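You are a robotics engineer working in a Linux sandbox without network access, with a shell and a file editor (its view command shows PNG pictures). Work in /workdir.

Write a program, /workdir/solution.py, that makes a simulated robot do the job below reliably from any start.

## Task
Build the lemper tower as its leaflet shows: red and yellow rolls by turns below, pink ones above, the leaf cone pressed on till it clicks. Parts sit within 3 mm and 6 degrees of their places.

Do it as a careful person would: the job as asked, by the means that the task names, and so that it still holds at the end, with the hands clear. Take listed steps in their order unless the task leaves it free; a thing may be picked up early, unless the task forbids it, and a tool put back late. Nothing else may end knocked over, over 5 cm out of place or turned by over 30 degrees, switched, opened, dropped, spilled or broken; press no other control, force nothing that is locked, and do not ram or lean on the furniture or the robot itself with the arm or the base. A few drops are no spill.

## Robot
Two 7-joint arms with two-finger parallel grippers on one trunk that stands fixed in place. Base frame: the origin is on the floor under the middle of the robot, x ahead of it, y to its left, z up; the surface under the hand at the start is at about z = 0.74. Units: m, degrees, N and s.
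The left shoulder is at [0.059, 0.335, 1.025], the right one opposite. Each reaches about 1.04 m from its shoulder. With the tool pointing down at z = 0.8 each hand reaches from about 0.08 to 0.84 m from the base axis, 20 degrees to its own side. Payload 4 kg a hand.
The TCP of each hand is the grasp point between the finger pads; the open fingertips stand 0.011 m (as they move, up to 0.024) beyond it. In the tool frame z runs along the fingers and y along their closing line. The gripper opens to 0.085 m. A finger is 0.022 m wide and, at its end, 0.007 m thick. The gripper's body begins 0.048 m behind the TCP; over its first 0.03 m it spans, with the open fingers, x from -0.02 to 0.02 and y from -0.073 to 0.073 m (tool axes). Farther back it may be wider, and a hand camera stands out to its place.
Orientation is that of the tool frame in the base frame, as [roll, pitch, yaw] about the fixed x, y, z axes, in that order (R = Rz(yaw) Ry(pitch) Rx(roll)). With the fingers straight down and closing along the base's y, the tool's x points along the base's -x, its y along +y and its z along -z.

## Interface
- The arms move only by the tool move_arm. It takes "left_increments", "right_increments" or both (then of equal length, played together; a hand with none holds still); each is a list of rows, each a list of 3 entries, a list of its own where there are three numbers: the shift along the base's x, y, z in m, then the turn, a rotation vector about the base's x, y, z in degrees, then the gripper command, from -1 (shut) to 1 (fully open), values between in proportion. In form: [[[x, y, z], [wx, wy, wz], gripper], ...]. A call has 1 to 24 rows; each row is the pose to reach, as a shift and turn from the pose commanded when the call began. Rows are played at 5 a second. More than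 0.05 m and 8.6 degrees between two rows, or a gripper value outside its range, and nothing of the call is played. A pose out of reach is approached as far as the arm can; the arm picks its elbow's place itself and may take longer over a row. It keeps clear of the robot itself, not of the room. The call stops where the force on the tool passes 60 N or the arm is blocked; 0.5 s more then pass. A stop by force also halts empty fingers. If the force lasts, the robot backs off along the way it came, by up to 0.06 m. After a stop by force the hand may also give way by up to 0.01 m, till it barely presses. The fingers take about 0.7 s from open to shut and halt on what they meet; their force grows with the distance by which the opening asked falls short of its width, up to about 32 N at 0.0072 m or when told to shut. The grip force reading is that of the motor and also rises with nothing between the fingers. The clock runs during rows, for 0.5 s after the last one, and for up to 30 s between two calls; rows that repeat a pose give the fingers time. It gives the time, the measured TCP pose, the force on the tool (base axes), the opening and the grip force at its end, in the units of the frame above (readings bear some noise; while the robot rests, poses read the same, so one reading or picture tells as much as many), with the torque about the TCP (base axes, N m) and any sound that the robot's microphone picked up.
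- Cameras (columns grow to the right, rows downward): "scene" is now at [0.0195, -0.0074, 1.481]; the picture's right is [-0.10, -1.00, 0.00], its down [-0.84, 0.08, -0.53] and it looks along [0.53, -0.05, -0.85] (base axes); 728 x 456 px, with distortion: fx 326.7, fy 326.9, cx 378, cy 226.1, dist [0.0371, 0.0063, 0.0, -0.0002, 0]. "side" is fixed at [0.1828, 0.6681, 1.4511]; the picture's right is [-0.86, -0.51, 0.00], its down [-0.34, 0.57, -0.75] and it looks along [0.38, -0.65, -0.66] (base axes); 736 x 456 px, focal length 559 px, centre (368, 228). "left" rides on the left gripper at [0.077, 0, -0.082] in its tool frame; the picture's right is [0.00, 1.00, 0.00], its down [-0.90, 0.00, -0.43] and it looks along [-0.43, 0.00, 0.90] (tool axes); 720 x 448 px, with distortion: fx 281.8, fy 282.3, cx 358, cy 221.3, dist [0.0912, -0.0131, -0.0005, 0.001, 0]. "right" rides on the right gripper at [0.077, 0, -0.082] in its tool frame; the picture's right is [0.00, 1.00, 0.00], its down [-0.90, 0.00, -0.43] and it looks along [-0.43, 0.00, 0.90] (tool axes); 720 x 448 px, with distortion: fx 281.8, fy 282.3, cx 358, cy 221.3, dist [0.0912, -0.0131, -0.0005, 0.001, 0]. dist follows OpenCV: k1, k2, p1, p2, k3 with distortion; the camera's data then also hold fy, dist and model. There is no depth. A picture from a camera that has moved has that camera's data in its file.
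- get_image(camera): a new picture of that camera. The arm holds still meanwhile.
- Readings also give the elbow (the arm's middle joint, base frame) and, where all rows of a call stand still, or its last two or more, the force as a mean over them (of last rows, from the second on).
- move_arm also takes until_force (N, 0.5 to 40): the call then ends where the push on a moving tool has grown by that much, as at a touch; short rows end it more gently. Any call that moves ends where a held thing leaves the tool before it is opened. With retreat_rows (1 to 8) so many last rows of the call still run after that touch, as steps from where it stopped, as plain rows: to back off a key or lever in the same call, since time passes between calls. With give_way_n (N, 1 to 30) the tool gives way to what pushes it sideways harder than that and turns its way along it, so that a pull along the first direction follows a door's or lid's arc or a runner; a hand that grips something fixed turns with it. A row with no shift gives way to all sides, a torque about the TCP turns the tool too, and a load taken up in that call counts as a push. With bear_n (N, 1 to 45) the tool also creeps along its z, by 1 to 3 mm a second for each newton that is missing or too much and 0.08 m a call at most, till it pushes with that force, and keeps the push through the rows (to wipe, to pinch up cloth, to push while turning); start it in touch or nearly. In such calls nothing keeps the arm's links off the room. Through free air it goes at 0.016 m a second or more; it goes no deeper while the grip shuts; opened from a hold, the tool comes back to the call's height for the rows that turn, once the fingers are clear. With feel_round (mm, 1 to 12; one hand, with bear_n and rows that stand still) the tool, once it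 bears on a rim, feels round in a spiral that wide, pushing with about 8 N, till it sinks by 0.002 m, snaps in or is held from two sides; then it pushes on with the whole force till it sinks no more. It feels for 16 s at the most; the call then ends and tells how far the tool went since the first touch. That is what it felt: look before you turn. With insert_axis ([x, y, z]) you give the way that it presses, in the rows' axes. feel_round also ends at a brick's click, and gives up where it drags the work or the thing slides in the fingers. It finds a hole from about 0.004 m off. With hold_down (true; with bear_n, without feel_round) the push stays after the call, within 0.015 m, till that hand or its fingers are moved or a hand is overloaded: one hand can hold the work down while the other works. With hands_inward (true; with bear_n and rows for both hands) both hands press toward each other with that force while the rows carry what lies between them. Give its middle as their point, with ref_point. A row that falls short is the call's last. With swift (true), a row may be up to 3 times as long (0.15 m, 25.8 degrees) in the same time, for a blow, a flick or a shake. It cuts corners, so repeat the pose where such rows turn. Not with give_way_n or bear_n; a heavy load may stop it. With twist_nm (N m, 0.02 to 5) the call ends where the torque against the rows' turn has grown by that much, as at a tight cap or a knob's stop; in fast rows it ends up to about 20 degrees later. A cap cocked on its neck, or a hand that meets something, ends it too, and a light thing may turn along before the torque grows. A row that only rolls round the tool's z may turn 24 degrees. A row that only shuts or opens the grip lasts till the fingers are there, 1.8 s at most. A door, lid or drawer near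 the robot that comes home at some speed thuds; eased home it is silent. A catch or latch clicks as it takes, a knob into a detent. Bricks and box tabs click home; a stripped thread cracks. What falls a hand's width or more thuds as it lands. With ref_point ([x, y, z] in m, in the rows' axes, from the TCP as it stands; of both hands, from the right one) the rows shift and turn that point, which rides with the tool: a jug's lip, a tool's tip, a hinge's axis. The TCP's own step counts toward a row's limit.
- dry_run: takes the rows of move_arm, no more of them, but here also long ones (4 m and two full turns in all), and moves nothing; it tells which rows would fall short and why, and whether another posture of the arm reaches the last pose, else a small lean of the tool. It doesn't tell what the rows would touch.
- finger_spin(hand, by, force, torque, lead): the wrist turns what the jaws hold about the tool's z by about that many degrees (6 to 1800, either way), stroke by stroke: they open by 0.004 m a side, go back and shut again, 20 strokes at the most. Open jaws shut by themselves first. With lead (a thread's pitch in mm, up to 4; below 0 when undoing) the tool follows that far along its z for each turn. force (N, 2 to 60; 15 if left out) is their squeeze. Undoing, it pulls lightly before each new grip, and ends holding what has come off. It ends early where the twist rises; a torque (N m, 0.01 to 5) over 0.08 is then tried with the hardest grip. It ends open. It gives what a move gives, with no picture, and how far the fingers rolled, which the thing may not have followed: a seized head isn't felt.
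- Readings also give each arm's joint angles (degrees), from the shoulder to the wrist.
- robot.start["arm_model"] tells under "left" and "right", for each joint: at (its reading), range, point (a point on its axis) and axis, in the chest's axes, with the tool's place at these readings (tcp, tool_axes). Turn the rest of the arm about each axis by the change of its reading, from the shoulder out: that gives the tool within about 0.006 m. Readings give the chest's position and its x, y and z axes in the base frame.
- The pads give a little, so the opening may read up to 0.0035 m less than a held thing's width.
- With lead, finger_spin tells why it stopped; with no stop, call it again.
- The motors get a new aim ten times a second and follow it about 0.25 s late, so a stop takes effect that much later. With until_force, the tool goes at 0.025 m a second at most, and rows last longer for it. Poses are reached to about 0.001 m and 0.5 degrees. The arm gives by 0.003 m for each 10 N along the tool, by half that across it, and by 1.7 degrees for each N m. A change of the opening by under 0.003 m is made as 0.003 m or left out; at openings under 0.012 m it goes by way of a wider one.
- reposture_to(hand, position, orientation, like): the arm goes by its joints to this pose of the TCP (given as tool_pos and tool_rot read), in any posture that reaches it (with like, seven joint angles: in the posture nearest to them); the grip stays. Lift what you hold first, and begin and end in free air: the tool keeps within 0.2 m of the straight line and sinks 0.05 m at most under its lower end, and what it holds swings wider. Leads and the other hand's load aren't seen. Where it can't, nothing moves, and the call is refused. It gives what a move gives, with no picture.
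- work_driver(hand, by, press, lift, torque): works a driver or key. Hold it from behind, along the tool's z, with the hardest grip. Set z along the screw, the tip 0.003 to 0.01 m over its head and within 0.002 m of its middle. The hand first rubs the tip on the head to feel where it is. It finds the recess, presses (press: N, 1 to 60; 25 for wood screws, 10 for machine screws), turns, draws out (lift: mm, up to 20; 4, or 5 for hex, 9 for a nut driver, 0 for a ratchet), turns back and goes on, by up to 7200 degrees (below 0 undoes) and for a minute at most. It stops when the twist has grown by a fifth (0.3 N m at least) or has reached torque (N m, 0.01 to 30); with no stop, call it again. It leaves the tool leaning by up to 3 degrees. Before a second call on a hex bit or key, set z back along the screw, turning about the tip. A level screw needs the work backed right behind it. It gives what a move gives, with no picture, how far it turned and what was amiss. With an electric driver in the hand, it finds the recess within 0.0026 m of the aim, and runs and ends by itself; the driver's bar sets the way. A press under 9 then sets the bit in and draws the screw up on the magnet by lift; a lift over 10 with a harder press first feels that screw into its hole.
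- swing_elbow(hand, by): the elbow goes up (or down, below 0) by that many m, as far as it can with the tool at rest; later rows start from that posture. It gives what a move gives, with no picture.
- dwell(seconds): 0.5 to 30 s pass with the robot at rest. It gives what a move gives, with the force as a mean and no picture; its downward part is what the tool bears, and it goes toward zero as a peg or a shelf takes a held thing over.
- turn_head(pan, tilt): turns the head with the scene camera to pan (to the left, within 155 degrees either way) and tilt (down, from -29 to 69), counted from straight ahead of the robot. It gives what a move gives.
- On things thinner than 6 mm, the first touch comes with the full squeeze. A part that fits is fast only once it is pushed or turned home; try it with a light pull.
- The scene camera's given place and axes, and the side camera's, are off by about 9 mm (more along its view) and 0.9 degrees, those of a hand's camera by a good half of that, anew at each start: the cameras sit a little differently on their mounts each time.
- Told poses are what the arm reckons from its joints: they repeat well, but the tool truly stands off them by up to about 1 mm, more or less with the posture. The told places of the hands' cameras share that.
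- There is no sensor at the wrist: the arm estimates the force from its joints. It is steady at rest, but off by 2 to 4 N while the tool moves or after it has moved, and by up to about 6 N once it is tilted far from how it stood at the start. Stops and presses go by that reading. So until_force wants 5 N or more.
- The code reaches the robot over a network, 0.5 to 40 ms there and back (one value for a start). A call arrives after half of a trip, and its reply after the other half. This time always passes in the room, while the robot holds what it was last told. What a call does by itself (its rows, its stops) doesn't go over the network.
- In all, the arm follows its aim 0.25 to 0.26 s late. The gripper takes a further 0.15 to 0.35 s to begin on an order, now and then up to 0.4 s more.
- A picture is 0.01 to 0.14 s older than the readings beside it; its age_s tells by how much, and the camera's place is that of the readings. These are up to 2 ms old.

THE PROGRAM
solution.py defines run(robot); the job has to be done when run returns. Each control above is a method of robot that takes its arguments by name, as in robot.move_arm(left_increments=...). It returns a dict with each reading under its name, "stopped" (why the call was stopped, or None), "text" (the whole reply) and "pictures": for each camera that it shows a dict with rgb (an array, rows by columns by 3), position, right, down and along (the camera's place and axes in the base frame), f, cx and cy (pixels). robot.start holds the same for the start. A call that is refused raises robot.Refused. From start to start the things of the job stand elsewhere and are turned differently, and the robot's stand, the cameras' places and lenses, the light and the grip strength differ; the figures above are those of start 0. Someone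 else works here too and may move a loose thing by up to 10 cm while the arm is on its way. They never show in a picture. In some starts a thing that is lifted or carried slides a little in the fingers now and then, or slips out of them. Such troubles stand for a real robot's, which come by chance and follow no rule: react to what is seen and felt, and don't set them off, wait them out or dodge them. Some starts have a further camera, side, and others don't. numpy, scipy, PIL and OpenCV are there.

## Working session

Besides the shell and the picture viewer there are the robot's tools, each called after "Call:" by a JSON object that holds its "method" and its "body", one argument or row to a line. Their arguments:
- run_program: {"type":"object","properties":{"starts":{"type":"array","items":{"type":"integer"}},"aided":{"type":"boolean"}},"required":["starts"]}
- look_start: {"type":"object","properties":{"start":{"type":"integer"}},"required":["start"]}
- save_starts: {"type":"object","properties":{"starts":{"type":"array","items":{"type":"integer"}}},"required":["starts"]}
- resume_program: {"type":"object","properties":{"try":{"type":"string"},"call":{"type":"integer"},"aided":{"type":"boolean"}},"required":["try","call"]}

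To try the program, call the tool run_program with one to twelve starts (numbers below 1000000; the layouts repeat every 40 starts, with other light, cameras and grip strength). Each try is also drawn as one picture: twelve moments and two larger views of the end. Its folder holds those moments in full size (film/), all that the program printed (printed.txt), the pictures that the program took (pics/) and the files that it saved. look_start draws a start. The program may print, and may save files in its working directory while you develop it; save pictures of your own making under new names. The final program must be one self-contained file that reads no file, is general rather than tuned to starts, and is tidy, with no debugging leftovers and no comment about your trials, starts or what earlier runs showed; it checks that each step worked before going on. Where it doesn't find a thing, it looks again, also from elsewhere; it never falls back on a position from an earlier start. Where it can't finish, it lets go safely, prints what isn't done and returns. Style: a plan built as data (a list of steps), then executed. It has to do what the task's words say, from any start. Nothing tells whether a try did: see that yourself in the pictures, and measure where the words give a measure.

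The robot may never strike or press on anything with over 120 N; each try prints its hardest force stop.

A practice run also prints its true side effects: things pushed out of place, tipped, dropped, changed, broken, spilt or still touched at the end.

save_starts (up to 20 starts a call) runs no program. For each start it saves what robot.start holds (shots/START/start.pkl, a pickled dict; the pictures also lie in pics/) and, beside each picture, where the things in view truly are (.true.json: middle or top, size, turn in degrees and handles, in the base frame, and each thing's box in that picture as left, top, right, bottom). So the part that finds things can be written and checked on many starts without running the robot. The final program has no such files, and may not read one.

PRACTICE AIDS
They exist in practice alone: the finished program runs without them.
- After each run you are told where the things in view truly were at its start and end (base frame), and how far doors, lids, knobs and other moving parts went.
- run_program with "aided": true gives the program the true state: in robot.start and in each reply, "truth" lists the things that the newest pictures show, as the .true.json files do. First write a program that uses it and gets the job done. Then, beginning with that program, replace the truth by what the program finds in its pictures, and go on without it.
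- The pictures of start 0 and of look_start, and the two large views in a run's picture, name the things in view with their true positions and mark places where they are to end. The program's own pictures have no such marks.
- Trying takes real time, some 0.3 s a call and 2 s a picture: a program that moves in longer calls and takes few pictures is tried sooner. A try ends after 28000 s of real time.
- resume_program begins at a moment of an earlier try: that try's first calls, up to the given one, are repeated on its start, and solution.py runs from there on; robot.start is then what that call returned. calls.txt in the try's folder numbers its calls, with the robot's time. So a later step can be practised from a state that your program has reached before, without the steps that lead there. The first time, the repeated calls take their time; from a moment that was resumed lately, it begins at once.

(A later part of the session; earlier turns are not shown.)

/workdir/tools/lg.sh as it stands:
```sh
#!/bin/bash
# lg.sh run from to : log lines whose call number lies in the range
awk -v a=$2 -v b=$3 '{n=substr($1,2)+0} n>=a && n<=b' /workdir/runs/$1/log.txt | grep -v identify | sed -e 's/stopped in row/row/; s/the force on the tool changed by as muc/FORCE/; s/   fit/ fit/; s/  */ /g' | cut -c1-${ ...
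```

```bash
cd /workdir && cat src/45_find.py && cat tools/debug_tail.py
```

```text
# ------------------------------------------------------------------------------ finding parts

CELL = 0.005
GRID = np.stack(np.meshgrid(*(np.arange(a, b, CELL) for a, b in WORK_AREA), [0], indexing="ij"), -1)[:, :, 0]
EVEN_FLOOR = np.full(GRID.shape[:2], BOARD_Z)
LOOSE = (0.008, 0.008, 0.005, 12, 12, 15)
LIKELY, SURE = 0.36, 0.5


def showing(shape, place, view, others):
    """The share of the shape that the view shows, times its scale there in pixels a millimetre."""
    weights = shape.visible(apply(inverse(place), view.eye))
    seen = view.sees(apply(place, shape.skin.points[weights > 0]), others)
    share = (weights[weights > 0] * seen).sum() / weights.sum()
    return share, view.focal[0] / np.linalg.norm(view.eye - place[:3, 3]) / 1000


def best_views(shape, place, views, others, count):
    """Up to so many views that show the shape well and from different sides, and their joint worth."""
    worth = np.array([share ** 2 * scale * (share > 0.3 and scale > 0.45)
                      for share, scale in (showing(shape, place, view, others) for view in views)])
    rays = unit(np.array([view.eye for view in views]) - place[:3, 3])
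    chosen, left = [], worth.copy()
    while len(chosen) < count and left.max() > 0:
        chosen.append(int(np.argmax(left)))
        left *= 0.4 + 0.6 * ramp(np.linalg.norm(rays - rays[chosen[-1]], axis=1), 0.1, 0.6)
        left[chosen] = 0
    return [views[k] for k in chosen], worth[chosen].sum()


def agreement(shape, place, views, others, shifts=np.zeros((1, 3))):
    """How well the views' colours match the shape's at this place, for each of the shifts."""
    hits, area = np.zeros((len(shifts), len(COLOURS))), np.full(len(COLOURS), 1e-9)
    for view in views:
        weights = shape.visible(apply(inverse(place), view.eye))
        keep = np.flatnonzero(weights)
        keep = keep[view.sees(apply(place, shape.skin.points[keep]), others)]
        points, colours = apply(place, shape.skin.points[keep]), shape.skin.colours[keep]
        moves = view.project(place[:3, 3] + shifts) - view.project(place[:3, 3])
        shares = np.eye(len(COLOURS))[colours] * weights[keep, None] / np.linalg.norm(view.eye - place[:3, 3])
        hits += view.colour(view.project(points) + moves[:, None], colours) @ shares
        area += shares.sum(0)
    return (hits / np.sqrt(area)).sum(1) / np.sqrt(area).sum()


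def refine(shape, guess, views, others, give=LOOSE):
    """The fitted pose and its merit, from 0 to 1. A soft thing is also tried narrower, as a grip may leave it."""
    best = (guess, -1.0)
    for form in [shape, *shape.dented] if shape.soft else [shape]:
        place, share = fit([Thing(form, guess)], views, give, others=others)
        merit = float(np.sqrt(share) * agreement(form, place, views, others)[0])
        if merit < best[1] + 0.01:
            break
        best = (shape.square(place), merit)
        if not 0.28 < merit < 0.74:
            break
    return best


def band_match(roll, place, views, others):
    """How well the views show the band as broken by the diamond on top and by the gap below, from 0 to 1."""
    points, normals, banded = roll.band_spots
    hits = total = 1e-6
    for view in views:
        weights = np.maximum(facing(apply(inverse(place), view.eye), points, normals) - 0.2, 0)
        weights = weights * view.sees(apply(place, points), others)
        hits += weights @ (1 - np.abs(view.colour(view.project(apply(place, points)), roll.cue) - banded))
        total += weights.sum()
    return hits / total


def recognise(shape, guess, views, others, give=LOOSE):
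    """Like refine, but also tries the other sides that a roll may have up."""
    if not isinstance(shape, Roll):
        return refine(shape, guess, views, others, give)
    fits = [refine(shape, guess @ flip, views, others, give) for flip in shape.rests[:4]]
    scores = [merit ** 0.5 * band_match(shape, place, views, others) ** 2 for place, merit in fits]
    return fits[np.argmax(np.multiply(scores, (1.08, 1, 1, 1)))]


def in_hand(shape, inside, view):
    """A held thing's pose in the tool frame, or None. It was last at inside, but may have slid or swung."""
    shape, fits = shape.pressed(inside[1, :3], view.opening), []
    spins = (0, -6, 6) if isinstance(shape, Tray) else (0,)
    for x, z, degrees, spin in product((0, -0.007, 0.007, -0.014, 0.014), (0, 0.007, 0.014, 0.021), (0, -15, 15), spins):
        guess = Thing(shape, view.tool @ pose(x * X + z * Z) @ turn(Y, degrees) @ inside @ turn(Z, spin))
        give = (0.005, 0.001, 0.004, 0.7, 1 if shape.soft and not degrees else 8, 1.5)
        place, share = fit([guess], [view], give, view.tool, reaches=(10, 7, 5, 3, 2, 1.5))
        odds = (0.9 if fits else 1) * (0.85 if degrees else 1)
        fits.append((odds * share * agreement(shape, place, [view], [])[0] ** 0.5, share, inverse(view.tool) @ place))
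        if max(share for _, share, _ in fits[:len(spins)]) > 0.6:
            break
    _, share, place = max(fits, key=lambda f: f[0])
    return place if share > 0.35 else None


def lying(shape, rest, point):
    """The pose in which the shape lies in this rest with its cue over the point."""
    corners = apply(rest, shape.corners)
    cue = apply(rest, shape.skin.points[shape.skin.colours == shape.cue].mean(0))
    return shifted(rest, (*(point[:2] - cue[:2]), point[2] - corners[:, 2].min()))


def scan(shape, rest, point, views, others):
    """The best of the poses in one rest, turned and shifted about the point."""
    span, step, degrees = shape.scan
    shifts = square_grid(span, step)
    upright = rest[2, 2] > 0.99 and shape.round
    best = (-1, None)
    for yaw in [0] if upright else np.arange(0, shape.period, degrees):
        place = lying(shape, turn(Z, yaw) @ rest, point)
        scores = agreement(shape, place, views, others, shifts)
        best = max(best, (scores.max(), shifted(place, shifts[np.argmax(scores)])), key=lambda b: b[0])
    return best


def samples(views, points, colours, others=()):
    """For each view, how much the points look like each colour; nan where it shows the hand or a thing."""
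    layers = np.full((len(colours), len(views), len(points)), np.nan, np.float32)
    for k, view in enumerate(views):
        seen = np.flatnonzero(np.linalg.norm(points - view.eye, axis=1) < 0.7)
        seen = seen[view.sees(points[seen])]
        column, row = np.rint(view.project(points[seen])).astype(int).T
        free = ~view.cover(others)[row, column]
        layers[:, k, seen[free]] = view.maps[row[free], column[free]][:, colours].T / 255
    return layers


def top_view(views, level, colours, others=()):
    points = (GRID + np.multiply.outer(level, Z)).reshape(-1, 3)
    return samples(views, points, colours, others).reshape(len(colours), -1, *GRID.shape[:2])


def average(layers):
    return np.nansum(layers, 0) / (np.isfinite(layers).sum(0) + 0.3)


def grown(mask, margin):
    """The cells within the margin of the mask."""
    return ndimage.distance_transform_edt(~mask) * CELL <= margin if mask.any() else mask


def footprints(things, margin):
    """The grid's cells that lie under the things, or within the margin of them."""
    covered = np.zeros(GRID.shape[:2], np.uint8)
    for thing in things:
        cells = (apply(thing.pose, thing.shape.corners)[:, :2] - GRID[0, 0, :2]) / CELL
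        cv2.fillConvexPoly(covered, cv2.convexHull(np.rint(cells[:, ::-1] * 16).astype(np.int32)), 1, shift=4)
    return grown(covered > 0, margin)


def seeds(shape, views, others, floor):
    """A map of where the shape's cue shows over the floor, apart from the things that are known."""
    others = [thing for thing in others if shape.cue == BAMBOO or not isinstance(thing.shape, Tray)]
    hints, area = np.zeros(floor.shape), np.isfinite(floor) & ~footprints(others, 0.005)
    for level in shape.levels:
        cue = average(ramp(top_view(views, np.nan_to_num(floor) + level, [shape.cue], others)[0], 0.55, 0.95))
        hints = np.maximum(hints, ndimage.gaussian_filter(cue * area, shape.blob / CELL) * area)
    return hints


def identify(shape, point, views, others):
    """The pose and merit of the best match of the shape near a point that it may lie on."""
    middle = lying(shape, shape.rests[0], point)
    views, worth = best_views(shape, middle, views, others, 5)
    if not views:
        return middle, 0.0
    found = sorted((scan(shape, rest, point, views[:3], others) for rest in shape.rests), key=lambda f: -f[0])
    fits = [refine(shape, place, views, others) for score, place in found if score > max(0.35, 0.7 * found[0][0])]
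    place, merit = max(fits, key=lambda f: f[1], default=(middle, 0.0))
    if merit > 0.8 * LIKELY:
        place, merit = recognise(shape, place, views, others)
    return place, merit * min(1, np.sqrt(worth * shape.size / 0.045))


def search(shape, views, others, wanted, floor):
    """Up to so many new things of this shape; floor tells the height at which each cell may bear one."""
    hints, found = seeds(shape, views, others, floor), []
    for _ in range(wanted + 7):
        cell = np.unravel_index(np.argmax(hints), hints.shape)
        if hints[cell] < 0.06 or sum(merit > SURE for merit, _ in found) == wanted:
            break
        known = [*others, *(thing for _, thing in found)]
        place, merit = identify(shape, GRID[cell] + floor[cell] * Z, views, known)
        thing = Thing(shape, place)
        hints[np.linalg.norm(GRID - GRID[cell], axis=-1) < 2.5 * shape.blob] = 0
        if merit > LIKELY and all(np.linalg.norm(thing.middle - other.middle) > 0.025 for other in known):
            found.append((merit, thing))
            hints[footprints([thing], 0.012)] = 0
    return [thing for _, thing in sorted(found, key=lambda f: -f[0])[:wanted]]



import pickle as _pk, time as _time, traceback as _tb, builtins as _bi, re as _re
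_LOG, _REC, _ST = [], [], {'n': 0, 'pic': 0, 't': 0}
def _log(*a):
    _LOG.append('[%d p%d] ' % (_ST['n'], _ST['pic']) + ' '.join(str(x) for x in a))
def print(*a):
    _log('!!', *a); _bi.print('[%d]' % _ST['n'], *[str(x)[:170] for x in a])
def _p(p): return '(%.4f %.4f %.4f t%.1f h%.1f)' % (*p[:3, 3], tilt(p), heading(p[:3, 0]))
def _d(a, b): return 'd%s r%s' % (((b[:3, 3] - a[:3, 3]) * 1000).round(1), rotvec(a, b).round(1))
_TRUE = {}
def _truth(things):
    things = things['things'] if isinstance(things, dict) else things
    for t in things:
        c = np.array(t['centre']); old = _TRUE.setdefault(t['name'], [])
        if 'roll' not in t['name'] and old: old[:] = old[-1:]
        if not any(np.abs(c - o[0]).max() < 0.0015 and (abs(wrap(t['yaw'] - o[1])) < 1.5 or t['name'] in ('leaf cone', 'bamboo spacer')) and abs(t['tilt'] - o[2]) < 3 for o in old):
            old.append((c, t['yaw'], t['tilt'])); _log('TRUE', t['name'], t['centre'], 'yaw', t['yaw'], 'tilt', t['tilt'])
class _Rob:
    def __init__(self, r): self._r, self.start, self.Refused = r, r.start, r.Refused
    def __getattr__(self, name):
        def call(**kw):
            rep = getattr(self._r, name)(**kw); _ST['n'] += 1
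            lite = dict(rep); lite['pictures'] = {k: {a: b for a, b in v.items() if a != 'rgb'} for k, v in rep.get('pictures', {}).items()}
            _REC.append((name, kw, lite))
            if name == 'get_image': _ST['pic'] += 1
            if rep.get('truth'): _truth(rep['truth'])
            if name == 'reposture_to': _log('reposture', kw['hand'])
            opts = {k: v for k, v in kw.items() if 'increments' not in k}
            if name == 'move_arm':
                side = 'left' if 'left_increments' in kw else 'right'; _ST['t'] = rep['t']
                extra = [l for l in rep['text'].split('\n') if not _re.match(r'(t:|left|right|chest|head)', l)]
                if opts or rep['stopped'] or extra:
                    _log(' move', opts, rep[side + '_tool_pos'], 'F', rep[side + '_force'], 'op', rep[side + '_opening'], rep[side + '_grip_force'], (rep['stopped'] or '')[:70], ' '.join(e for e in extra if not e.startswith('stopped'))[:250])
            return rep
        return call
def _wrap(cls, name, show):
    f = getattr(cls, name) if cls else globals()[name]
    def g(*a, **k):
        pre = show(a, k, None, True); r = f(*a, **k); s = show(a, k, (r, pre), False)
        if s: _log(name, s)
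        return r
    setattr(cls, name, g) if cls else globals().__setitem__(name, g)
_DEPTH = [0]
_search0, _fit0 = search, fit
def search(shape, views, others, wanted, floor):
    _DEPTH[0] += 1; r = _search0(shape, views, others, wanted, floor); _DEPTH[0] -= 1
    _log('search', shape.name, len(views), 'views ->', [_p(t.pose) for t in r]); return r
_FITS, _MOUNTS = [], {}
_look0 = Arm.look
def _look(self):
    v = _look0(self); v.index = _ST['pic'] - 1; _MOUNTS[self.side] = self.camera; _VIEWS.append((self.side, v.tool, v.opening)); return v
_VIEWS = []
Arm.look = _look
def _th(t): return (t.shape.name, getattr(t.shape, 'half', None), t.pose.copy())
def fit(things, views, give, frame=np.eye(4), others=(), *a, **k):
    r = _fit0(things, views, give, frame, others, *a, **k)
    if not _DEPTH[0]:
        _FITS.append(dict(things=[_th(t) for t in things], views=[v.index for v in views], give=give, frame=frame, others=[_th(t) for t in others if t not in things], reaches=k.get('reaches'), result=r))
        _log('  fit#%d' % (len(_FITS) - 1), things[0].shape.name, len(things), 'v%d' % len(views), _d(things[0].pose, r[0]), 'share %.2f' % r[1], 'mount %s' % (k['camera'].mount[:3, 3] * 1000).round(1) if k.get('camera') else '')
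    return r
_wrap(None, 'identify', lambda a, k, r, pre: None if pre else '%s %s %.2f' % (a[0].name, _p(r[0][0]), r[0][1]))
_inh0 = in_hand
def in_hand(shape, inside, view):
    s = shape.pressed(inside[1, :3], view.opening)
    fit([Thing(s, view.tool @ inside)], [view], (0.005, 0.001, 0.004, 0.7, 8, 1.5), view.tool, reaches=(10, 7, 5, 3, 2, 1.5))
    _DEPTH[0] += 1; r = _inh0(shape, inside, view); _DEPTH[0] -= 1
    if r is None: _log('in_hand NONE')
    elif distance(r, inside) > 0.003 or swing(r, inside) > 4:
        p = fit([Thing(s, view.tool @ r)], [view], (0.005, 0.001, 0.004, 0.7, 8, 1.5), view.tool, reaches=(2, 1.5))
        _log('in_hand SLID', shape.name, _d(inside, r), 'share %.2f' % p[1])
    return r
_rec0 = recognise
def recognise(shape, guess, views, others, give=LOOSE):
    if _DEPTH[0]: return _rec0(shape, guess, views, others, give)
    first = refine(shape, guess, views, others, give); _DEPTH[0] += 1
    r = _rec0(shape, guess, views, others, give); _DEPTH[0] -= 1
    _log('recognise', shape.name, _p(r[0]), 'merit %.2f' % r[1], 'FLIPPED' if swing(r[0], first[0]) > 45 and shape.soft else '', 'band %.2f' % band_match(shape, r[0], views, others) if shape.soft else ''); return r
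_wrap(Workplace, 'forget', lambda a, k, r, pre: None if pre else a[1].shape.name + _p(a[1].pose))
_wrap(Arm, 'set_grip', lambda a, k, r, pre: None if pre else 'op %.4f squeeze %.1f' % (a[0].opening, a[0].squeeze))
_wrap(Builder, 'inspect', lambda a, k, r, pre: None if pre else 'done')
_wrap(Builder, 'check', lambda a, k, r, pre: None if pre or not a[2] else 'OK %s %s misfit %.2f' % (a[1].shape.name, _d(a[0].goal(a[2]), a[1].pose)[:-1].split(' r')[0], misfit(a[1].shape, a[1].pose, a[0].goal(a[2]))))
def _mv(m):
    f = lambda t: '(%.3f %.3f %.3f lean %.0f cam %.0f)' % (*t[:3, 3], 180 - tilt(t), heading(t[:3, 0]))
    return '%s cost %.1f w%.0f %s->%s %s' % (m.arm.side, m.cost, m.grip.width * 1000, f(m.pick.tool), f(m.put.tool), '' if m.final else 'STAGE tilt %.0f' % tilt(m.put.place))
_wrap(Builder, 'choose', lambda a, k, r, pre: None if pre else ('== ' + r[0][0].shape.name + ' ' + _mv(r[0][1]) if r[0] else 'none'))
def _score(r):
    T = r.get_image(camera='scene')['truth']; T = T['things'] if isinstance(T, dict) else T
    b = [t for t in T if 'base' in t['name'] or 'stand' in t['name']][0]; c = np.array(b['centre'][:2]); out = []
    for t in T:
        d = np.array(t['centre'][:2]) - c; rr = np.linalg.norm(d)
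        if t is b or rr > .13: continue
        if 'roll' in t['name']:
            k = round(wrap(heading(d) - b['yaw'] - 30) / 60); a = np.radians(b['yaw'] + 30 + 60 * k); u = np.array([np.cos(a), np.sin(a)])
            out.append('%s%d(%+.0f %+.0f z%.0f y%+.0f t%.0f)' % (t['name'][0], k % 6, 1000 * (d @ u - (.0496 if 'pink' in t['name'] else .0744)), 1000 * (d @ (-u[1], u[0])), 1000 * t['centre'][2], wrap(t['yaw'] - 90 - np.degrees(a), 180), t['tilt']))
        else: out.append('%s(%.0f z%.0f y%+.0f t%.0f)' % (t['name'][-4:], 1000 * rr, 1000 * t['centre'][2], wrap(t['yaw'] - b['yaw'], 60), t['tilt']))
    _log('SCORE', *out)
_run0 = run
def run(robot):
    t0 = _time.time()
    try:
        _r = _Rob(robot); _run0(_r)
        if robot.start.get('truth'): _score(_r)
    except BaseException:
        _log(_tb.format_exc()); _bi.print(_tb.format_exc()[-600:])
    finally:
        open('log.txt', 'w').write('\n'.join(_LOG) + '\n')
        _pk.dump(({k: v for k, v in robot.start.items() if k != 'pictures'}, _REC, _VIEWS, _FITS, {s: c.mount for s, c in _MOUNTS.items()}), open('rec.pkl', 'wb'))
        _bi.print('pics %d real %.0fs' % (_ST['pic'], _time.time() - t0))
```

```bash
cd /workdir && tools/lg.sh 033_start55 195 262 170 | cut -c1-200 | head -120
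```

```text
[195 p52] TRUE yellow party roll [0.636, 0.525, 0.796] yaw 45.0 tilt 0
[196 p53] fit#65 yellow roll 1 v1 d[ 0.6 -0.5 -0.4] r[ 0. -0. 0.3] share 0.50 
[197 p53] TRUE yellow party roll [0.563, 0.352, 0.837] yaw 126.0 tilt 1
[198 p53] TRUE yellow party roll [0.486, 0.173, 0.835] yaw -151.0 tilt 1
[199 p54] fit#66 yellow roll 1 v1 d[ 1.3 -1.8 -1.1] r[-0.4 -0.1 -0.1] share 0.72 
[199 p54] fit#67 base 5 v1 d[-1.8 1.3 -0.4] r[ 0. -0.1 0. ] share 0.70 
[200 p54] TRUE yellow party roll [0.486, 0.172, 0.81] yaw -151.0 tilt 1
[201 p55] fit#68 yellow roll 1 v1 d[ 0.1 -0. -0. ] r[-0.2 0. -0. ] share 0.74 
[201 p55] fit#69 base 5 v1 d[ 0.2 -0.2 -0.9] r[-0. -0. 0.] share 0.74 
[202 p55] TRUE yellow party roll [0.483, 0.175, 0.811] yaw -150.0 tilt 0
[203 p55] TRUE yellow party roll [0.482, 0.175, 0.779] yaw -150.0 tilt 0
[203 p55] move {'until_force': 5} [0.482, 0.1749, 0.792] F [1.6, -1.3, 1.2] op 0.0352 1.4 
[205 p55] set_grip op 0.0520 squeeze 0.1
[207 p56] fit#70 base 5 v1 d[-0.3 0.4 -0.5] r[ 0.1 0.1 -0.1] share 0.70 
[207 p56] fit#71 yellow roll 1 v1 d[-0.4 0.3 1. ] r[ 0.6 0.1 -0.1] share 0.77 
[207 p56] recognise yellow roll (0.4827 0.1742 0.7763 t0.7 h-150.3) merit 0.79 band 1.00
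[207 p56] check OK yellow roll d[-0.6 0.5 0. ] misfit 0.31
[207 p56] choose == yellow roll left cost 34.3 w60 (0.342 0.369 0.767 lean 33 cam 1)->(0.345 0.255 0.766 lean 60 cam -90) STAGE tilt 90
[212 p58] fit#72 yellow roll 1 v2 d[-1.9 1.1 -1.6] r[-0.5 0.3 -0.2] share 0.70 
[212 p58] fit#73 yellow roll 1 v2 d[-1.8 1. -1. ] r[-0.6 0.4 -0.2] share 0.69 
[212 p58] fit#74 yellow roll 1 v2 d[-2. 1. -0.7] r[-0.3 -0.1 0.1] share 0.66 
[212 p58] recognise yellow roll (0.3344 0.3699 0.7565 t176.7 h-179.5) merit 0.68 band 1.00
[214 p58] move {'until_force': 5} [0.3407, 0.3705, 0.7669] F [2.2, -1.8, 3.0] op 0.0741 0.1 
[219 p58] set_grip op 0.0541 squeeze 2.9
[220 p58] TRUE yellow party roll [0.334, 0.37, 0.786] yaw 0.0 tilt 180
[221 p59] fit#75 yellow roll 1 v1 d[-2.5 -0.1 -2.7] r[-0.2 -2.3 -0.3] share 0.75 
[221 p59] fit#76 yellow roll 1 v1 d[-0.2 0. -0.3] r[-0.1 -1.4 -0. ] share 0.72 
[221 p59] in_hand SLID yellow roll d[-0.7 0.2 3.3] r[-0. 0. 0.2] share 0.72
[222 p59] TRUE yellow party roll [0.339, 0.308, 0.85] yaw -19.0 tilt 126
[223 p59] TRUE yellow party roll [0.346, 0.247, 0.837] yaw 80.0 tilt 87
[224 p60] fit#77 yellow roll 1 v1 d[ 0.5 -0.7 -0.9] r[-2.5 0. -0.1] share 0.80 
[225 p60] TRUE yellow party roll [0.345, 0.247, 0.791] yaw 80.0 tilt 87
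[226 p61] fit#78 yellow roll 1 v1 d[ 0.3 -0.5 -0.1] r[-3.4 0. -0. ] share 0.83 
[228 p61] TRUE yellow party roll [0.345, 0.248, 0.76] yaw 80.0 tilt 87
[228 p61] move {'until_force': 5} [0.3446, 0.2583, 0.7669] F [0.3, -0.1, 3.2] op 0.0536 2.3 
[229 p61] TRUE yellow party roll [0.345, 0.247, 0.759] yaw 0.0 tilt 90
[230 p61] TRUE yellow party roll [0.345, 0.247, 0.759] yaw 48.0 tilt 90
[230 p61] set_grip op 0.0747 squeeze 0.0
[232 p62] fit#79 yellow roll 1 v1 d[-0. -0.5 -0.5] r[ 1.2 -0.1 0.1] share 0.78 
[232 p62] recognise yellow roll (0.3452 0.2447 0.7572 t91.2 h-87.4) merit 0.78 band 1.00
[232 p62] choose == yellow roll left cost 17.9 w60 (0.345 0.235 0.765 lean 61 cam 90)->(0.470 0.292 0.777 lean 30 cam -30) STAGE tilt 0
[236 p63] fit#80 yellow roll 1 v1 d[-0. 3.2 -1.9] r[-0.4 -0.5 -0.9] share 0.81 
[236 p63] recognise yellow roll (0.3452 0.2479 0.7577 t90.7 h-123.7) merit 0.76 band 1.00
[238 p63] move {'until_force': 5} [0.3449, 0.2379, 0.7653] F [1.6, -1.6, 2.0] op 0.0747 0.0 
[239 p63] TRUE yellow party roll [0.346, 0.248, 0.759] yaw -114.0 tilt 90
[240 p63] TRUE yellow party roll [0.346, 0.248, 0.759] yaw -143.0 tilt 90
[241 p63] TRUE yellow party roll [0.346, 0.248, 0.759] yaw -145.0 tilt 90
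[242 p63] TRUE yellow party roll [0.346, 0.248, 0.759] yaw -155.0 tilt 90
[243 p63] TRUE yellow party roll [0.346, 0.248, 0.759] yaw 153.0 tilt 90
[243 p63] set_grip op 0.0536 squeeze 2.8
[244 p63] TRUE yellow party roll [0.346, 0.248, 0.789] yaw -94.0 tilt 90
[245 p64] fit#81 yellow roll 1 v1 d[ 0.8 2. -3.8] r[-2.1 0.1 0.1] share 0.82 
[245 p64] fit#82 yellow roll 1 v1 d[ 0. -0. -0.1] r[-0.6 -0.1 0.1] share 0.74 
[245 p64] in_hand SLID yellow roll d[-2.2 0.8 3.9] r[ 0.1 -0. 0. ] share 0.74
[246 p64] TRUE yellow party roll [0.404, 0.271, 0.852] yaw 6.0 tilt 55
[247 p64] TRUE yellow party roll [0.468, 0.294, 0.836] yaw -30.0 tilt 0
[248 p65] fit#83 yellow roll 1 v1 d[ 0.4 0.4 -0.1] r[1.5 2.5 0.2] share 0.65 
[249 p65] TRUE yellow party roll [0.468, 0.295, 0.798] yaw -30.0 tilt 1
[250 p66] fit#84 yellow roll 1 v1 d[-0.2 0.1 0. ] r[0.5 0.9 0. ] share 0.69 
[252 p66] TRUE yellow party roll [0.466, 0.294, 0.766] yaw -31.0 tilt 0
[252 p66] move {'until_force': 5} [0.4721, 0.2907, 0.7765] F [1.6, -0.3, 2.2] op 0.0536 2.5 
[254 p66] set_grip op 0.0741 squeeze 0.1
[256 p67] fit#85 yellow roll 1 v1 d[ 0. -0.1 0.1] r[0.4 1. 0.1] share 0.56 
[256 p67] fit#86 yellow roll 1 v1 d[ 0.5 -0.4 0. ] r[0.2 0.7 0.1] share 0.49 
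[256 p67] recognise yellow roll (0.4646 0.2944 0.7646 t178.9 h-30.2) merit 0.54 FLIPPED band 1.00
[256 p67] choose == yellow roll left cost 33.9 w60 (0.470 0.291 0.776 lean 31 cam -30)->(0.345 0.235 0.766 lean 60 cam 90) STAGE tilt 90
[260 p69] fit#87 yellow roll 1 v2 d[ 1.3 -0.9 -0.7] r[-0.7 -0.3 0.6] share 0.65 
[260 p69] fit#88 yellow roll 1 v2 d[ 1.7 -1.2 -0.6] r[-0.4 0.3 0.7] share 0.59 
[260 p69] recognise yellow roll (0.4660 0.2935 0.7655 t179.1 h-29.6) merit 0.54 band 0.96
[262 p69] move {'until_force': 5} [0.4709, 0.2904, 0.7762] F [1.6, -1.4, 3.2] op 0.0743 0.0 
```

```bash
cd /workdir && cat tools/rp.py && sed -n 1,140p src/30_shapes.py
```

```text
import sys,glob; sys.path[:0]=['/workdir/tools']
from dev import *
SH={s.name:s for s in (Base(),Tier(),Roll(RED),Roll(YELLOW),Roll(PINK),Cone(),Spacer())}
def thing(t):
    s=SH[t[0]]
    if t[1] is not None and not np.allclose(t[1],s.half): s=Roll(s.cue,t[1]/s.half)
    return Thing(s,t[2])
class Run:
    def __init__(s,d):
        s.d=d=f'/workdir/runs/{d}'; r=pickle.load(open(d+'/rec.pkl','rb')); s.start,s.rec=r[:2]
        s.files=[f for f in sorted(glob.glob(d+'/pics/*.png'),key=lambda f:int(f.split('/')[-1].split('_')[0])) if '/000_' not in f]
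        s.pics=[list(x[2]['pictures'].values())[0] for x in s.rec if x[0]=='get_image']
        s.cams={'left':Camera(),'right':Camera()}; s._v={}
        if len(r)>2:
            s.meta,s.fits=r[2:4]
            for k,m in r[4].items(): s.cams[k].mount=m
        else:
            s.meta=[]; last=s.start
            for n,kw,rep in s.rec:
                if n=='get_image':
                    sd=kw['camera']; s.meta.append((sd,pose(last[sd+'_tool_pos'],Rotation.from_euler('xyz',last[sd+'_tool_rot'],True).as_matrix()),last[sd+'_opening']))
                else: last=rep
        s.warm=set()
    def view(s,k):
        if k not in s._v:
            side,tool,op=s.meta[k]
            if side not in s.warm:
                s.warm.add(side)
                for j in [j for j,m in enumerate(s.meta) if m[0]==side][:6]:
                    if j<k: s.view(j)
            s._v[k]=View(dict(s.pics[k],rgb=cv2.imread(s.files[k])[...,::-1]),s.cams[side],tool,op)
        return s._v[k]
    def args(s,n):
        f=s.fits[n]; k={'reaches':f['reaches']} if f['reaches'] else {}
        return ([thing(t) for t in f['things']],[s.view(k) for k in f['views']],f['give'],f['frame'],[thing(t) for t in f['others']]),k
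    def draw(s,n,box=380,place=None):
        (th,vs,_,_,ot),_=s.args(n); p=s.fits[n]['result'][0] if place is None else place
        return [draw(v,th[0].shape,p,others=ot,box=box) for v in vs]
if __name__=='__main__':
    R=Run(sys.argv[1]); ims=[]
    for a in sys.argv[2:]:
        ims+=[cv2.resize(bgr(R.view(int(a[1:])-1)),None,fx=.75,fy=.75,interpolation=cv2.INTER_AREA)] if a[0]=='p' else R.draw(int(a))
    mont(ims,'/workdir/view/a.png',3 if any(a[0]=='p' for a in sys.argv[2:]) else 4)
# ------------------------------------------------------------------------------------ shapes

ANY = -1
Edges = namedtuple("Edges", "points along outward inner outer")
Skin = namedtuple("Skin", "points normals colours")
Grip = namedtuple("Grip", "tool width opening cost")


def edges(points, along, outward, inner, outer=ANY, keep=slice(None)):
    """Samples of a visible edge, with the colours on its inner and its outer side."""
    count = len(points)
    return Edges(points[keep], *(np.broadcast_to(v, (count, 3))[keep] for v in (along, outward)),
                 *(np.broadcast_to(c, count)[keep] for c in (inner, outer)))


def joined(parts):
    return type(parts[0])(*(np.concatenate(column) for column in zip(*parts)))


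def facing(eye, points, normals):
    return (unit(eye - points) * normals).sum(-1)


def bore_edges(eye, radius, z, side):
    """The dark mouth of a bore in an end face that looks along side * Z."""
    out = spokes(20)
    points = out * radius + z * Z
    return edges(points, np.cross(Z, out), out, DARK, keep=facing(eye, points, side * Z) > 0.4)


def lathe(profile, step):
    """Evenly spread points and normals on a solid of revolution; profile lists (radius, z)."""
    points, normals = [], []
    for (r0, z0), (r1, z1) in zip(profile, profile[1:]):
        length = np.hypot(r1 - r0, z1 - z0)
        rings = max(1, round(length / step))
        for t in (np.arange(rings) + 0.5) / rings:
            radius = r0 + t * (r1 - r0)
            out = spokes(max(3, round(2 * np.pi * radius * length / rings / step ** 2)))
            points.append(out * radius + (z0 + t * (z1 - z0)) * Z)
            normals.append((out * (z1 - z0) - (r1 - r0) * Z) / length)
    return np.concatenate(points), np.concatenate(normals)


def grip_on(point, frame, lean, bite, width, cost=0.0, play=0.007):
    """The jaws close along the frame's y; their tips reach bite past the point, leaning from its z."""
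    tool = pose(point) @ frame @ turn(Y, lean) @ DOWN @ pose((bite - finger_reach(width)) * Z)
    return Grip(tool, width, width + 2 * play, cost)


class Convex:
    """A convex part: corners span it, paint() colours it, marks() are the edges drawn on it.

    rests are the ways it may lie, twins the turns that leave it looking the same. It is sought
    where its cue colour shows on one of its levels. screens are boxes that stand for what it hides.
    """
    step, size, blob, scan, period, post = 0.004, 0.04, 0.008, (0.018, 0.003, 15), 180, (0, 0)
    soft, round, steady, sure, leeway = False, True, 2, 0.40, 5.0

    @property
    def solid(self):
        return self.skin.points

    def pressed(self, axis, opening):
        """The shape that it has between jaws that close along this axis."""
        return self

    def square(self, place):
        """The same pose, spun so that the shape's grips suit the way it lies."""
        if not 20 < tilt(place) < 160:
            return place
        return place @ turn(Z, wrap(heading(place[2, :3]), 180))

    def outline(self, eye):
        ahead = unit(self.corners.mean(0) - eye)
        across = np.linalg.svd(ahead[None])[2][1:]
        rays = self.corners - eye
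        flat = rays @ across.T / (rays @ ahead)[:, None]
        loop = self.corners[cv2.convexHull(flat.astype(np.float32), returnPoints=False)[:, 0]]
        steps = np.roll(loop, -1, 0) - loop
        lengths = np.linalg.norm(steps - np.outer(steps @ ahead, ahead), axis=1)
        run = np.r_[0, np.cumsum(lengths)]
        at = np.arange(0.001, run[-1], 0.0025)
        k = np.searchsorted(run, at) - 1
        points = loop[k] + steps[k] * ((at - run[k]) / lengths[k])[:, None]
        outward = unit(np.cross(steps[k], points - eye))
        outward *= np.sign(((points - self.corners.mean(0)) * outward).sum(1))[:, None]
        return edges(points, unit(steps[k]), outward, self.paint(points))

    def edges(self, eye):
        return joined([self.outline(eye), *self.marks(eye)])

    def visible(self, eye):
        """How much of its area each point of the skin shows to the eye."""
        return np.maximum(facing(eye, self.skin.points, self.skin.normals) - 0.15, 0)


class Roll(Convex):
    """A soft roll lies along its y; the diamond on its band looks along its z."""
    count, levels, taper = 3, (0.030,), 0.915
    soft, round, steady, sure = True, False, 4, 0.5
    core = np.array([0.038, 0.060, 0.034])

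    def __init__(self, colour, squash=np.ones(3)):
        self.name, self.cue = f"{COLOURS[colour]} roll", colour
        self.half = np.array([0.0201, 0.0298, 0.0175]) * squash
        self.band, self.diamond = 0.017 * squash[1], np.array([0.0117, 0.0084]) * squash[:2]
        ring, _ = self.section(40)
        rings = ((self.band, 1), (self.half[1], self.taper))
        self.corners = np.concatenate([ring * scale + side * y * Y for y, scale in rings for side in (1, -1)])
        ring, normals = self.section(32)
        points = [ring * (1 if abs(y) < self.band else 0.95) + y * Y for y in np.arange(-0.028, 0.029, self.step)]
        normals = [normals] * len(points)
        cap = np.array(list(product(np.arange(-0.014, 0.015, self.step), [0], np.arange(-0.012, 0.013, self.step))))
        for side in (1, -1):
            points.append(cap + side * self.half[1] * Y)
            normals.append(np.tile(side * Y, (len(cap), 1)))
        points = np.concatenate(points)
        self.skin = Skin(points, np.concatenate(normals), self.paint(points))
        self.screens = np.array([(-self.half * s, self.half * s) for s in ((1, 1, 0.7), (0.7, 1, 1))])
        normals = np.repeat([Z, X, -Z, -X], 5, 0)
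        points = normals * self.half + np.outer(np.tile((-0.0115, -0.003, 0, 0.003, 0.0115), 4), Y)
        self.band_spots = points, normals, self.paint(points) == colour
        self.rests = [*(turn(Y, a) for a in (0, 90, 180, 270)), turn(X, 90)]
        self.twins = [np.eye(4), turn(Z, 180)]
        frames = ((turn(Z, 90), 0.0), (np.eye(4), 1.5), (turn(X, 90), 0.5))
        self.grips = [grip_on((0, 0, 0), frame, lean, bite, width, cost + extra, play)
                      for (frame, cost), width in zip(frames, self.core) for lean in range(0, 360, 15)
                      for bite, extra, play in ((0.007, 0, 0.007), (0.002, 1, 0.005))]

    def square(self, place):
        return place

    @cached_property
    def dented(self):
        return [Roll(self.cue, np.array([share, 1, 1])) for share in (0.96, 0.92, 0.88)]

    def pressed(self, axis, opening):
        closing = np.abs(axis) > 0.8
        return Roll(self.cue, np.where(closing, np.minimum(opening / self.core, 1), 1))
```

```bash
cd /workdir && python3 tools/rp.py 033_start55 85 87 && grep -h -c FLIPPED runs/03[123]_*/log.txt | tr '\n' ' '; grep -h FLIPPED runs/03[123]_*/log.txt | cut -c1-150
```

```text
0 0 2 0 0 0 1 0 0 0 3 0 0 0 0 0 0 0 1 0 19 0 [199 p52] recognise red roll (0.4453 0.1805 0.7561 t179.2 h179.9) merit 0.75 FLIPPED band 1.00
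[229 p60] recognise red roll (0.4424 0.1799 0.7597 t178.9 h89.4) merit 0.01 FLIPPED band 0.74
[72 p26] recognise red roll (0.6120 0.3030 0.7663 t178.9 h-89.6) merit 0.02 FLIPPED band 1.00
[145 p41] recognise yellow roll (0.4421 0.3414 0.7650 t179.8 h-117.9) merit 0.49 FLIPPED band 0.87
[179 p50] recognise yellow roll (0.4421 0.3414 0.7654 t179.8 h-117.8) merit 0.50 FLIPPED band 0.84
[184 p52] recognise yellow roll (0.4433 0.3424 0.7661 t1.2 h62.4) merit 0.71 FLIPPED band 1.00
[160 p47] recognise yellow roll (0.4351 0.1402 0.7649 t1.5 h33.8) merit 0.66 FLIPPED band 0.99
[256 p67] recognise yellow roll (0.4646 0.2944 0.7646 t178.9 h-30.2) merit 0.54 FLIPPED band 1.00
[280 p73] recognise yellow roll (0.3447 0.2436 0.7574 t89.7 h-32.7) merit 0.75 FLIPPED band 1.00
[302 p78] recognise yellow roll (0.4659 0.2954 0.7647 t178.9 h-30.3) merit 0.53 FLIPPED band 1.00
[326 p84] recognise yellow roll (0.3451 0.2434 0.7574 t90.2 h39.2) merit 0.75 FLIPPED band 1.00
[348 p89] recognise yellow roll (0.4662 0.2945 0.7646 t178.7 h-29.9) merit 0.53 FLIPPED band 1.00
[372 p95] recognise yellow roll (0.3446 0.2435 0.7572 t90.4 h45.0) merit 0.75 FLIPPED band 1.00
[394 p100] recognise yellow roll (0.4656 0.2952 0.7646 t179.0 h-30.2) merit 0.54 FLIPPED band 1.00
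[418 p106] recognise yellow roll (0.3446 0.2435 0.7572 t89.8 h-61.3) merit 0.76 FLIPPED band 1.00
[440 p111] recognise yellow roll (0.4647 0.2955 0.7647 t179.1 h-30.2) merit 0.54 FLIPPED band 1.00
[464 p117] recognise yellow roll (0.3450 0.2436 0.7574 t90.1 h10.2) merit 0.75 FLIPPED band 1.00
[486 p122] recognise yellow roll (0.4650 0.2954 0.7645 t178.9 h-30.6) merit 0.54 FLIPPED band 1.00
[510 p128] recognise yellow roll (0.3447 0.2440 0.7572 t89.8 h-37.8) merit 0.75 FLIPPED band 1.00
[532 p133] recognise yellow roll (0.4657 0.2944 0.7645 t178.9 h-30.1) merit 0.55 FLIPPED band 0.99
[556 p139] recognise yellow roll (0.3445 0.2436 0.7574 t89.8 h-82.9) merit 0.75 FLIPPED band 1.00
[578 p144] recognise yellow roll (0.4655 0.2947 0.7646 t178.6 h-30.1) merit 0.54 FLIPPED band 0.99
[602 p150] recognise yellow roll (0.3454 0.2438 0.7572 t89.4 h-52.3) merit 0.75 FLIPPED band 1.00
[632 p155] recognise yellow roll (0.4649 0.2955 0.7633 t179.7 h-30.8) merit 0.34 FLIPPED band 0.86
[690 p173] recognise yellow roll (0.3469 0.2478 0.7590 t89.6 h22.9) merit 0.52 FLIPPED band 0.85
[714 p178] recognise yellow roll (0.4650 0.2938 0.7642 t179.3 h-28.9) merit 0.37 FLIPPED band 0.86
```

View /workdir/view/a.png

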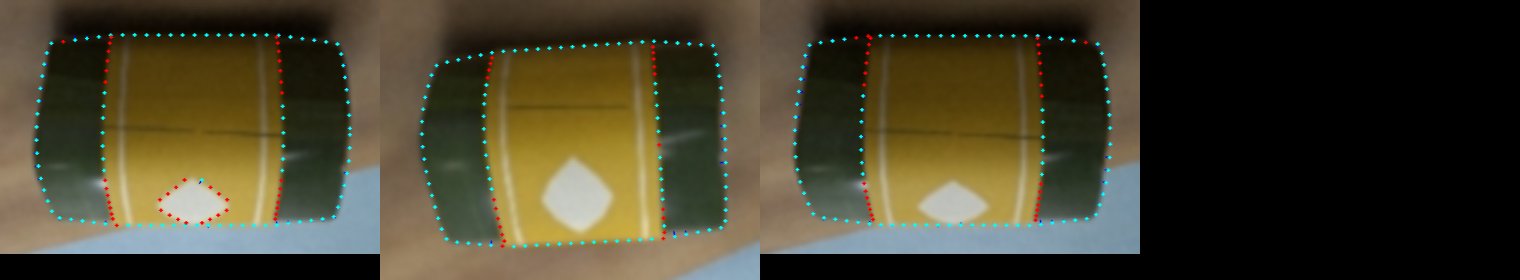

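```bash
cd /workdir && sed -n 140,185p src/30_shapes.py && cat src/40_fit.py && cat src/20_view.py
```

```text
        return Roll(self.cue, np.where(closing, np.minimum(opening / self.core, 1), 1))

    def section(self, count):
        """Evenly spaced points round the band, with their normals."""
        out = spokes(360)[:, [0, 2, 1]]
        out /= ((np.abs(out) ** 3).sum(1) ** (1 / 3))[:, None]
        run = np.cumsum(np.linalg.norm((np.roll(out, -1, 0) - out) * self.half, axis=1))
        out = out[np.searchsorted(run, (np.arange(count) + 0.5) / count * run[-1])]
        return out * self.half, unit(out * np.abs(out) / self.half)

    def paint(self, points):
        x, y, z = points.T
        diamond = (np.abs(x) / self.diamond[0] + np.abs(y) / self.diamond[1] < 1) & (z > 0)
        leaf = (np.abs(y) > self.band) | ((np.abs(x) < 0.005) & (z < 0))
        return np.where(leaf, GREEN, np.where(diamond, WHITE, self.cue))

    def marks(self, eye):
        ring, normals = self.section(48)
        for side in (1, -1):
            points = ring + side * self.band * Y
            yield edges(points, np.cross(Y, normals), side * Y, self.cue, GREEN, facing(eye, points, normals) > 0.3)
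        t = np.linspace(0.2, 0.8, 4)[:, None]
        for sx, sy in product((1, -1), repeat=2):
            a, b = sx * self.diamond[0] * X, sy * self.diamond[1] * Y
            points = a + t * (b - a)
            points[:, 2] = self.half[2] * (1 - np.abs(points[:, 0] / self.half[0]) ** 3) ** (1 / 3)
            yield edges(points, unit(b - a), unit(a + b), WHITE, self.cue, facing(eye, points, Z) > 0.35)


class Spacer(Convex):
    """A tube along its z, about its middle."""
    name, count, cue, levels, step = "spacer", 1, BAMBOO, (0.018, 0.057), 0.003
    radius, length, bore = 0.0126, 0.058, 0.00645

    def __init__(self):
        r, h = self.radius, self.length / 2
        self.corners = np.concatenate([spokes(36) * r + z * Z for z in (-h, h)])
        points, normals = lathe([(0, -h), (r, -h), (r, h), (0, h)], self.step)
        self.skin = Skin(points, normals, self.paint(points))
        self.screens = np.array([((-0.011, -0.011, -h), (0.011, 0.011, h))])
        self.rests = [np.eye(4), turn(Y, 90)]
        self.twins = [turn(Z, a) @ turn(Y, b) for a in range(0, 360, 30) for b in (0, 180)]
        self.grips = [grip_on(z * Z, np.eye(4), side * lean, bite, 2 * r, cost)
                      for side in (1, -1) for lean in (0, 30, 40, 50, 60, 75, 90)
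                      for z, bite, cost in ((0.014, 0.010, 0), (0.012, 0.003, 0.7), (0.0, 0.007, 0.3))]

# ----------------------------------------------------------------------------- fitting shapes

@dataclass(eq=False)
class Thing:
    """A part that has been found, and the tray that it sits on."""
    shape: object
    pose: np.ndarray
    on: object = None

    @property
    def middle(self):
        return apply(self.pose, self.shape.corners.mean(0))


def find_edges(view, shape, place, reach, others):
    """Looks across each expected edge, up to reach pixels, for the edge in the picture.

    Returns the shape's points, the edges' normals in the picture, the pixels found, their weights.
    """
    found = shape.edges(apply(inverse(place), view.eye))
    found = Edges(*(column[view.sees(apply(place, found.points), others)] for column in found))
    if not len(found.points):
        return found.points, np.zeros((0, 2)), np.zeros((0, 2)), np.zeros(0)
    pixels, ahead, out = (view.project(apply(place, found.points + 1e-4 * v))
                          for v in (0, found.along, found.outward))
    normals = unit(ahead - pixels)[:, ::-1] * (1, -1)
    normals *= np.sign(((out - pixels) * normals).sum(1))[:, None]
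    offsets = np.arange(-np.ceil(reach) - 3, np.ceil(reach) + 3.1, 0.5)
    line = (pixels[:, None] + offsets[:, None] * normals[:, None]).astype(np.float32)
    rgb = cv2.remap(view.rgb, line[..., 0], line[..., 1], cv2.INTER_CUBIC, borderMode=cv2.BORDER_REPLICATE)

    def at(values, k):
        return values[:, 6 + k:values.shape[1] - 6 + k]

    def contrast(k):
        return np.linalg.norm(at(rgb, k + 1) - at(rgb, k - 1), axis=-1)

    inner = view.colour(line, found.inner[:, None])
    outer = np.where(found.outer[:, None] == ANY, 1 - inner, view.colour(line, found.outer[:, None]))
    likely = (np.maximum.reduce([at(inner, k) for k in (-2, -3, -5)])
              * np.maximum.reduce([at(outer, k) for k in (3, 5)]))
    likely = np.maximum(likely, 0.2 * (found.outer[:, None] == ANY))
    before, here, after = contrast(-1), contrast(0), contrast(1)
    offsets = offsets[6:-6]
    strength = likely * ramp(here, 2, 14) * ((here >= before) & (here > after))
    best = np.arange(len(pixels)), np.argmax(strength * here ** 0.3 * np.exp(-(offsets / reach) ** 2), 1)
    bend = np.minimum(before - 2 * here + after, -1e-6)[best]
    offset = offsets[best[1]] + np.clip(0.25 * (before - after)[best] / bend, -0.5, 0.5)
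    return found.points, normals, pixels + offset[:, None] * normals, strength[best]


def edge_slopes(view, place, points, normals):
    """How the edges move in the picture as the thing, and as the camera, shifts and turns."""
    to_camera = inverse(view.pose)
    world = apply(place, points)
    local = apply(to_camera, world)
    pixels = view.pixels(local)
    slope = np.stack([((view.pixels(local + 1e-5 * a) - pixels) * normals).sum(1) for a in (X, Y, Z)], 1) / 1e-5
    outer = slope @ to_camera[:3, :3]
    return pixels, np.c_[outer, np.cross(world - place[:3, 3], outer)], -np.c_[slope, np.cross(local, slope)]


def fit(things, views, give, frame=np.eye(4), others=(), reaches=(6, 4, 3, 2, 1.5, 1.5), camera=None):
    """Moves the things, as one body, till their edges lie on those in the views.

    give tells how far the first thing's pose may be off: three shifts and three turns along the
    frame's axes. With a camera, its mount is fitted too. Returns the first thing's new pose and
    the share of the edges that were found.
    """
    axes = np.kron(np.eye(2), frame[:3, :3])
    give = np.r_[give[:3], np.radians(give[3:]), 0.006, 0.006, 0.015, [0.012] * 3]
    free = slice(12 if camera else 6)
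    guess = place = things[0].pose
    share = 0.0
    for reach in reaches:
        matches = []
        for view, thing in product(views, things):
            offset = inverse(guess) @ thing.pose
            points, *rest = find_edges(view, thing.shape, place @ offset, reach, [o for o in others if o is not thing])
            matches.append((view, apply(offset, points), *rest))
        for _ in range(2):
            rows, gaps, weights = [], [], []
            for view, points, normals, targets, strength in matches:
                pixels, own, mount = edge_slopes(view, place, points, normals)
                rows.append(np.c_[own @ axes, mount][:, free])
                gaps.append(((targets - pixels) * normals).sum(1))
                weights.append(strength)
            rows, gaps, weights = (np.concatenate(v) for v in (rows, gaps, weights))
            if len(gaps) < 12:
                return guess, 0.0
            share = float(np.mean((weights > 0.15) * np.exp(-(gaps / 1.2) ** 2)))
            weights = weights / (1 + (gaps / (0.35 * reach)) ** 2) ** 2 / 2
            off = np.r_[place[:3, 3] - guess[:3, 3], np.radians(rotvec(guess, place))] @ axes
            if camera:
                off = np.r_[off, camera.mount[:3, 3], np.radians(rotvec(np.eye(4), camera.mount))]
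            step = np.linalg.solve(rows.T @ (rows * weights[:, None]) + np.diag(give[free] ** -2.0),
                                   rows.T @ (weights * gaps) - off / give[free] ** 2)
            move = twist(axes @ step[:6])
            place = pose(place[:3, 3] + move[:3, 3], move[:3, :3] @ place[:3, :3])
            if camera:
                camera.mount = camera.mount @ twist(step[6:])
    return place, share


# ---------------------------------------------------------------------------------- pictures

COLOURS = ("table", "wood", "bamboo", "green", "red", "yellow", "pink", "white", "dark")
TABLE, WOOD, BAMBOO, GREEN, RED, YELLOW, PINK, WHITE, DARK = range(len(COLOURS))
WOOD_CHROMA = np.array([0.25, -0.40])
TABLE_CHROMA = np.array([-0.155, 0.03])


def log_colours(rgb):
    """ln(R/G), ln(B/G) and ln(G) of each pixel."""
    red, green, blue = np.log(cv2.GaussianBlur(rgb, (0, 0), 0.7) + 6).transpose(2, 0, 1)
    return red - green, blue - green, green


class Camera:
    """What is learnt about one camera: how it sits on its mount, and its colour cast."""

    def __init__(self):
        self.mount = np.eye(4)
        self.counts = np.zeros((200, 200))

    def cast(self, a, b, light):
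        """The chroma shift that puts the board's and the table's colours where they belong."""
        lit = light > 4.0
        self.counts += np.histogram2d(a[lit], b[lit], 200, [(-1, 1)] * 2)[0]
        density = np.sqrt(ndimage.gaussian_filter(self.counts, 1.5))
        shifts = np.mgrid[-15:16, -15:16].reshape(2, -1).T
        wood, table = (density[tuple((shifts + np.floor(c * 100 + 100).astype(int)).T)]
                       for c in (WOOD_CHROMA, TABLE_CHROMA))
        return shifts[np.argmax(wood * table)] / 100

    def classify(self, rgb):
        """How much each pixel looks like each of COLOURS, from 0 to 1."""
        a, b, light = log_colours(rgb)
        da, db = self.cast(a, b, light) + WOOD_CHROMA
        a, b = a - da, b - db
        table = ramp(np.hypot(a + 0.41, b - 0.42), 0.15, 0.09) * ramp(light, 3.6, 4.0)
        brown = ramp(np.abs(b + 0.03), 0.30, 0.20) * ramp(light, 3.4, 3.8)
        wood = brown * ramp(a, -0.085, -0.045) * ramp(a, 0.25, 0.15)
        maps = [table,
                wood,
                brown * ramp(a, -0.045, -0.085) * ramp(a, -0.30, -0.22) + wood / 2,
                ramp(a, -0.17, -0.29) * ramp(b + a, -0.02, -0.16),
                ramp(a, 0.35, 0.55),
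                ramp(b, -0.35, -0.6) * ramp(a, -0.26, -0.16),
                ramp(a + b, 0.25, 0.45) * ramp(b, 0.2, 0.33) * ramp(a, 0.55, 0.40),
                ramp(np.hypot(a + 0.2, b - 0.27), 0.22, 0.12) * ramp(light, 4.5, 4.9),
                ramp(light, 4.4, 3.9)]
        return np.stack(maps, -1).astype(np.float32)


class View:
    """A hand camera's picture, with the camera's place and the hand that is in the way."""

    def __init__(self, picture, camera, tool, opening):
        self.camera, self.tool, self.opening = camera, tool, opening
        axes = np.array([picture["right"], picture["down"], picture["along"]], float).T
        self.told = pose(picture["position"], Rotation.from_matrix(axes).as_matrix())
        self.focal = np.array([picture["f"], picture.get("fy", picture["f"])])
        self.centre = np.array([picture["cx"], picture["cy"]])
        self.dist = np.array(picture.get("dist", np.zeros(5)), float)
        rgb = picture["rgb"].astype(np.float32)
        self.size = np.array(rgb.shape[1::-1])
        self.rgb = cv2.GaussianBlur(rgb, (0, 0), 0.6)
        self.maps = (camera.classify(rgb) * 255).astype(np.uint8)

    @property
    def pose(self):
        return self.told @ self.camera.mount

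    @property
    def eye(self):
        return self.pose[:3, 3]

    def pixels(self, local):
        """The pixels of points that are given in the camera's own frame."""
        xy = local[..., :2] / np.maximum(local[..., 2:], 1e-3)
        x, y = xy[..., 0], xy[..., 1]
        k1, k2, p1, p2, k3 = self.dist
        r = np.minimum(x * x + y * y, 3.0)
        gain = 1 + r * (k1 + r * (k2 + r * k3))
        bent = np.stack([x * gain + 2 * p1 * x * y + p2 * (r + 2 * x * x),
                         y * gain + 2 * p2 * x * y + p1 * (r + 2 * y * y)], -1)
        return bent * self.focal + self.centre

    def project(self, points):
        return self.pixels(apply(inverse(self.pose), points))

    def on_level(self, pixels, z):
        """Where the rays of these pixels meet the level z."""
        matrix = np.array([[self.focal[0], 0, self.centre[0]], [0, self.focal[1], self.centre[1]], [0, 0, 1]])
        xy = cv2.undistortPoints(np.array(pixels, float).reshape(-1, 1, 2), matrix, self.dist).reshape(-1, 2)
        rays = np.c_[xy, np.ones(len(xy))] @ self.pose[:3, :3].T
        return self.eye + rays * ((z - self.eye[2]) / np.minimum(rays[:, 2], -1e-3))[:, None]

    def inside(self, pixels, border=3):
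        return ((pixels > border) & (pixels < self.size - 1 - border)).all(-1)

    def colour(self, pixels, which):
        """How much the pixels look like the colour, or each like its own colour."""
        at = np.clip(np.rint(pixels), 0, self.size - 1).astype(int)
        return self.maps[at[..., 1], at[..., 0], which] / 255

    def sees(self, points, others=()):
        """Which points lie in the picture and behind neither the hand nor one of the things."""
        seen = self.inside(self.project(points))
        eye = self.eye
        screens = [(self.tool, gripper_boxes(self.opening)[:8] + [[-0.002], [0.002]])]
        if len(points):
            middle = points.mean(0)
            ray, spread = unit(middle - eye), np.linalg.norm(points - middle, axis=1).max()
            for thing in others:
                offset = thing.pose[:3, 3] - eye
                if offset @ offset - (offset @ ray) ** 2 < (spread + thing.shape.size) ** 2:
                    screens.append((thing.pose, thing.shape.screens))
        for place, boxes in screens:
            back = inverse(place)
            seen[seen] = ~behind_boxes(apply(back, eye), apply(back, points[seen]), boxes)
        return seen

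    def cover(self, things):
        """The pixels that show the things, with a little to spare."""
        mask = np.zeros(self.size[::-1], np.uint8)
        for thing in things:
            r, top = thing.shape.post
            for corners in (thing.shape.corners, box_points((-r, -r, 0), (r, r, top), 1)):
                local = apply(inverse(self.pose) @ thing.pose, corners)
                if local[:, 2].min() > 0.02:
                    cv2.fillConvexPoly(mask, cv2.convexHull(np.rint(self.pixels(local)).astype(np.int32)), 1)
        return cv2.dilate(mask, np.ones((9, 9))) > 0
```

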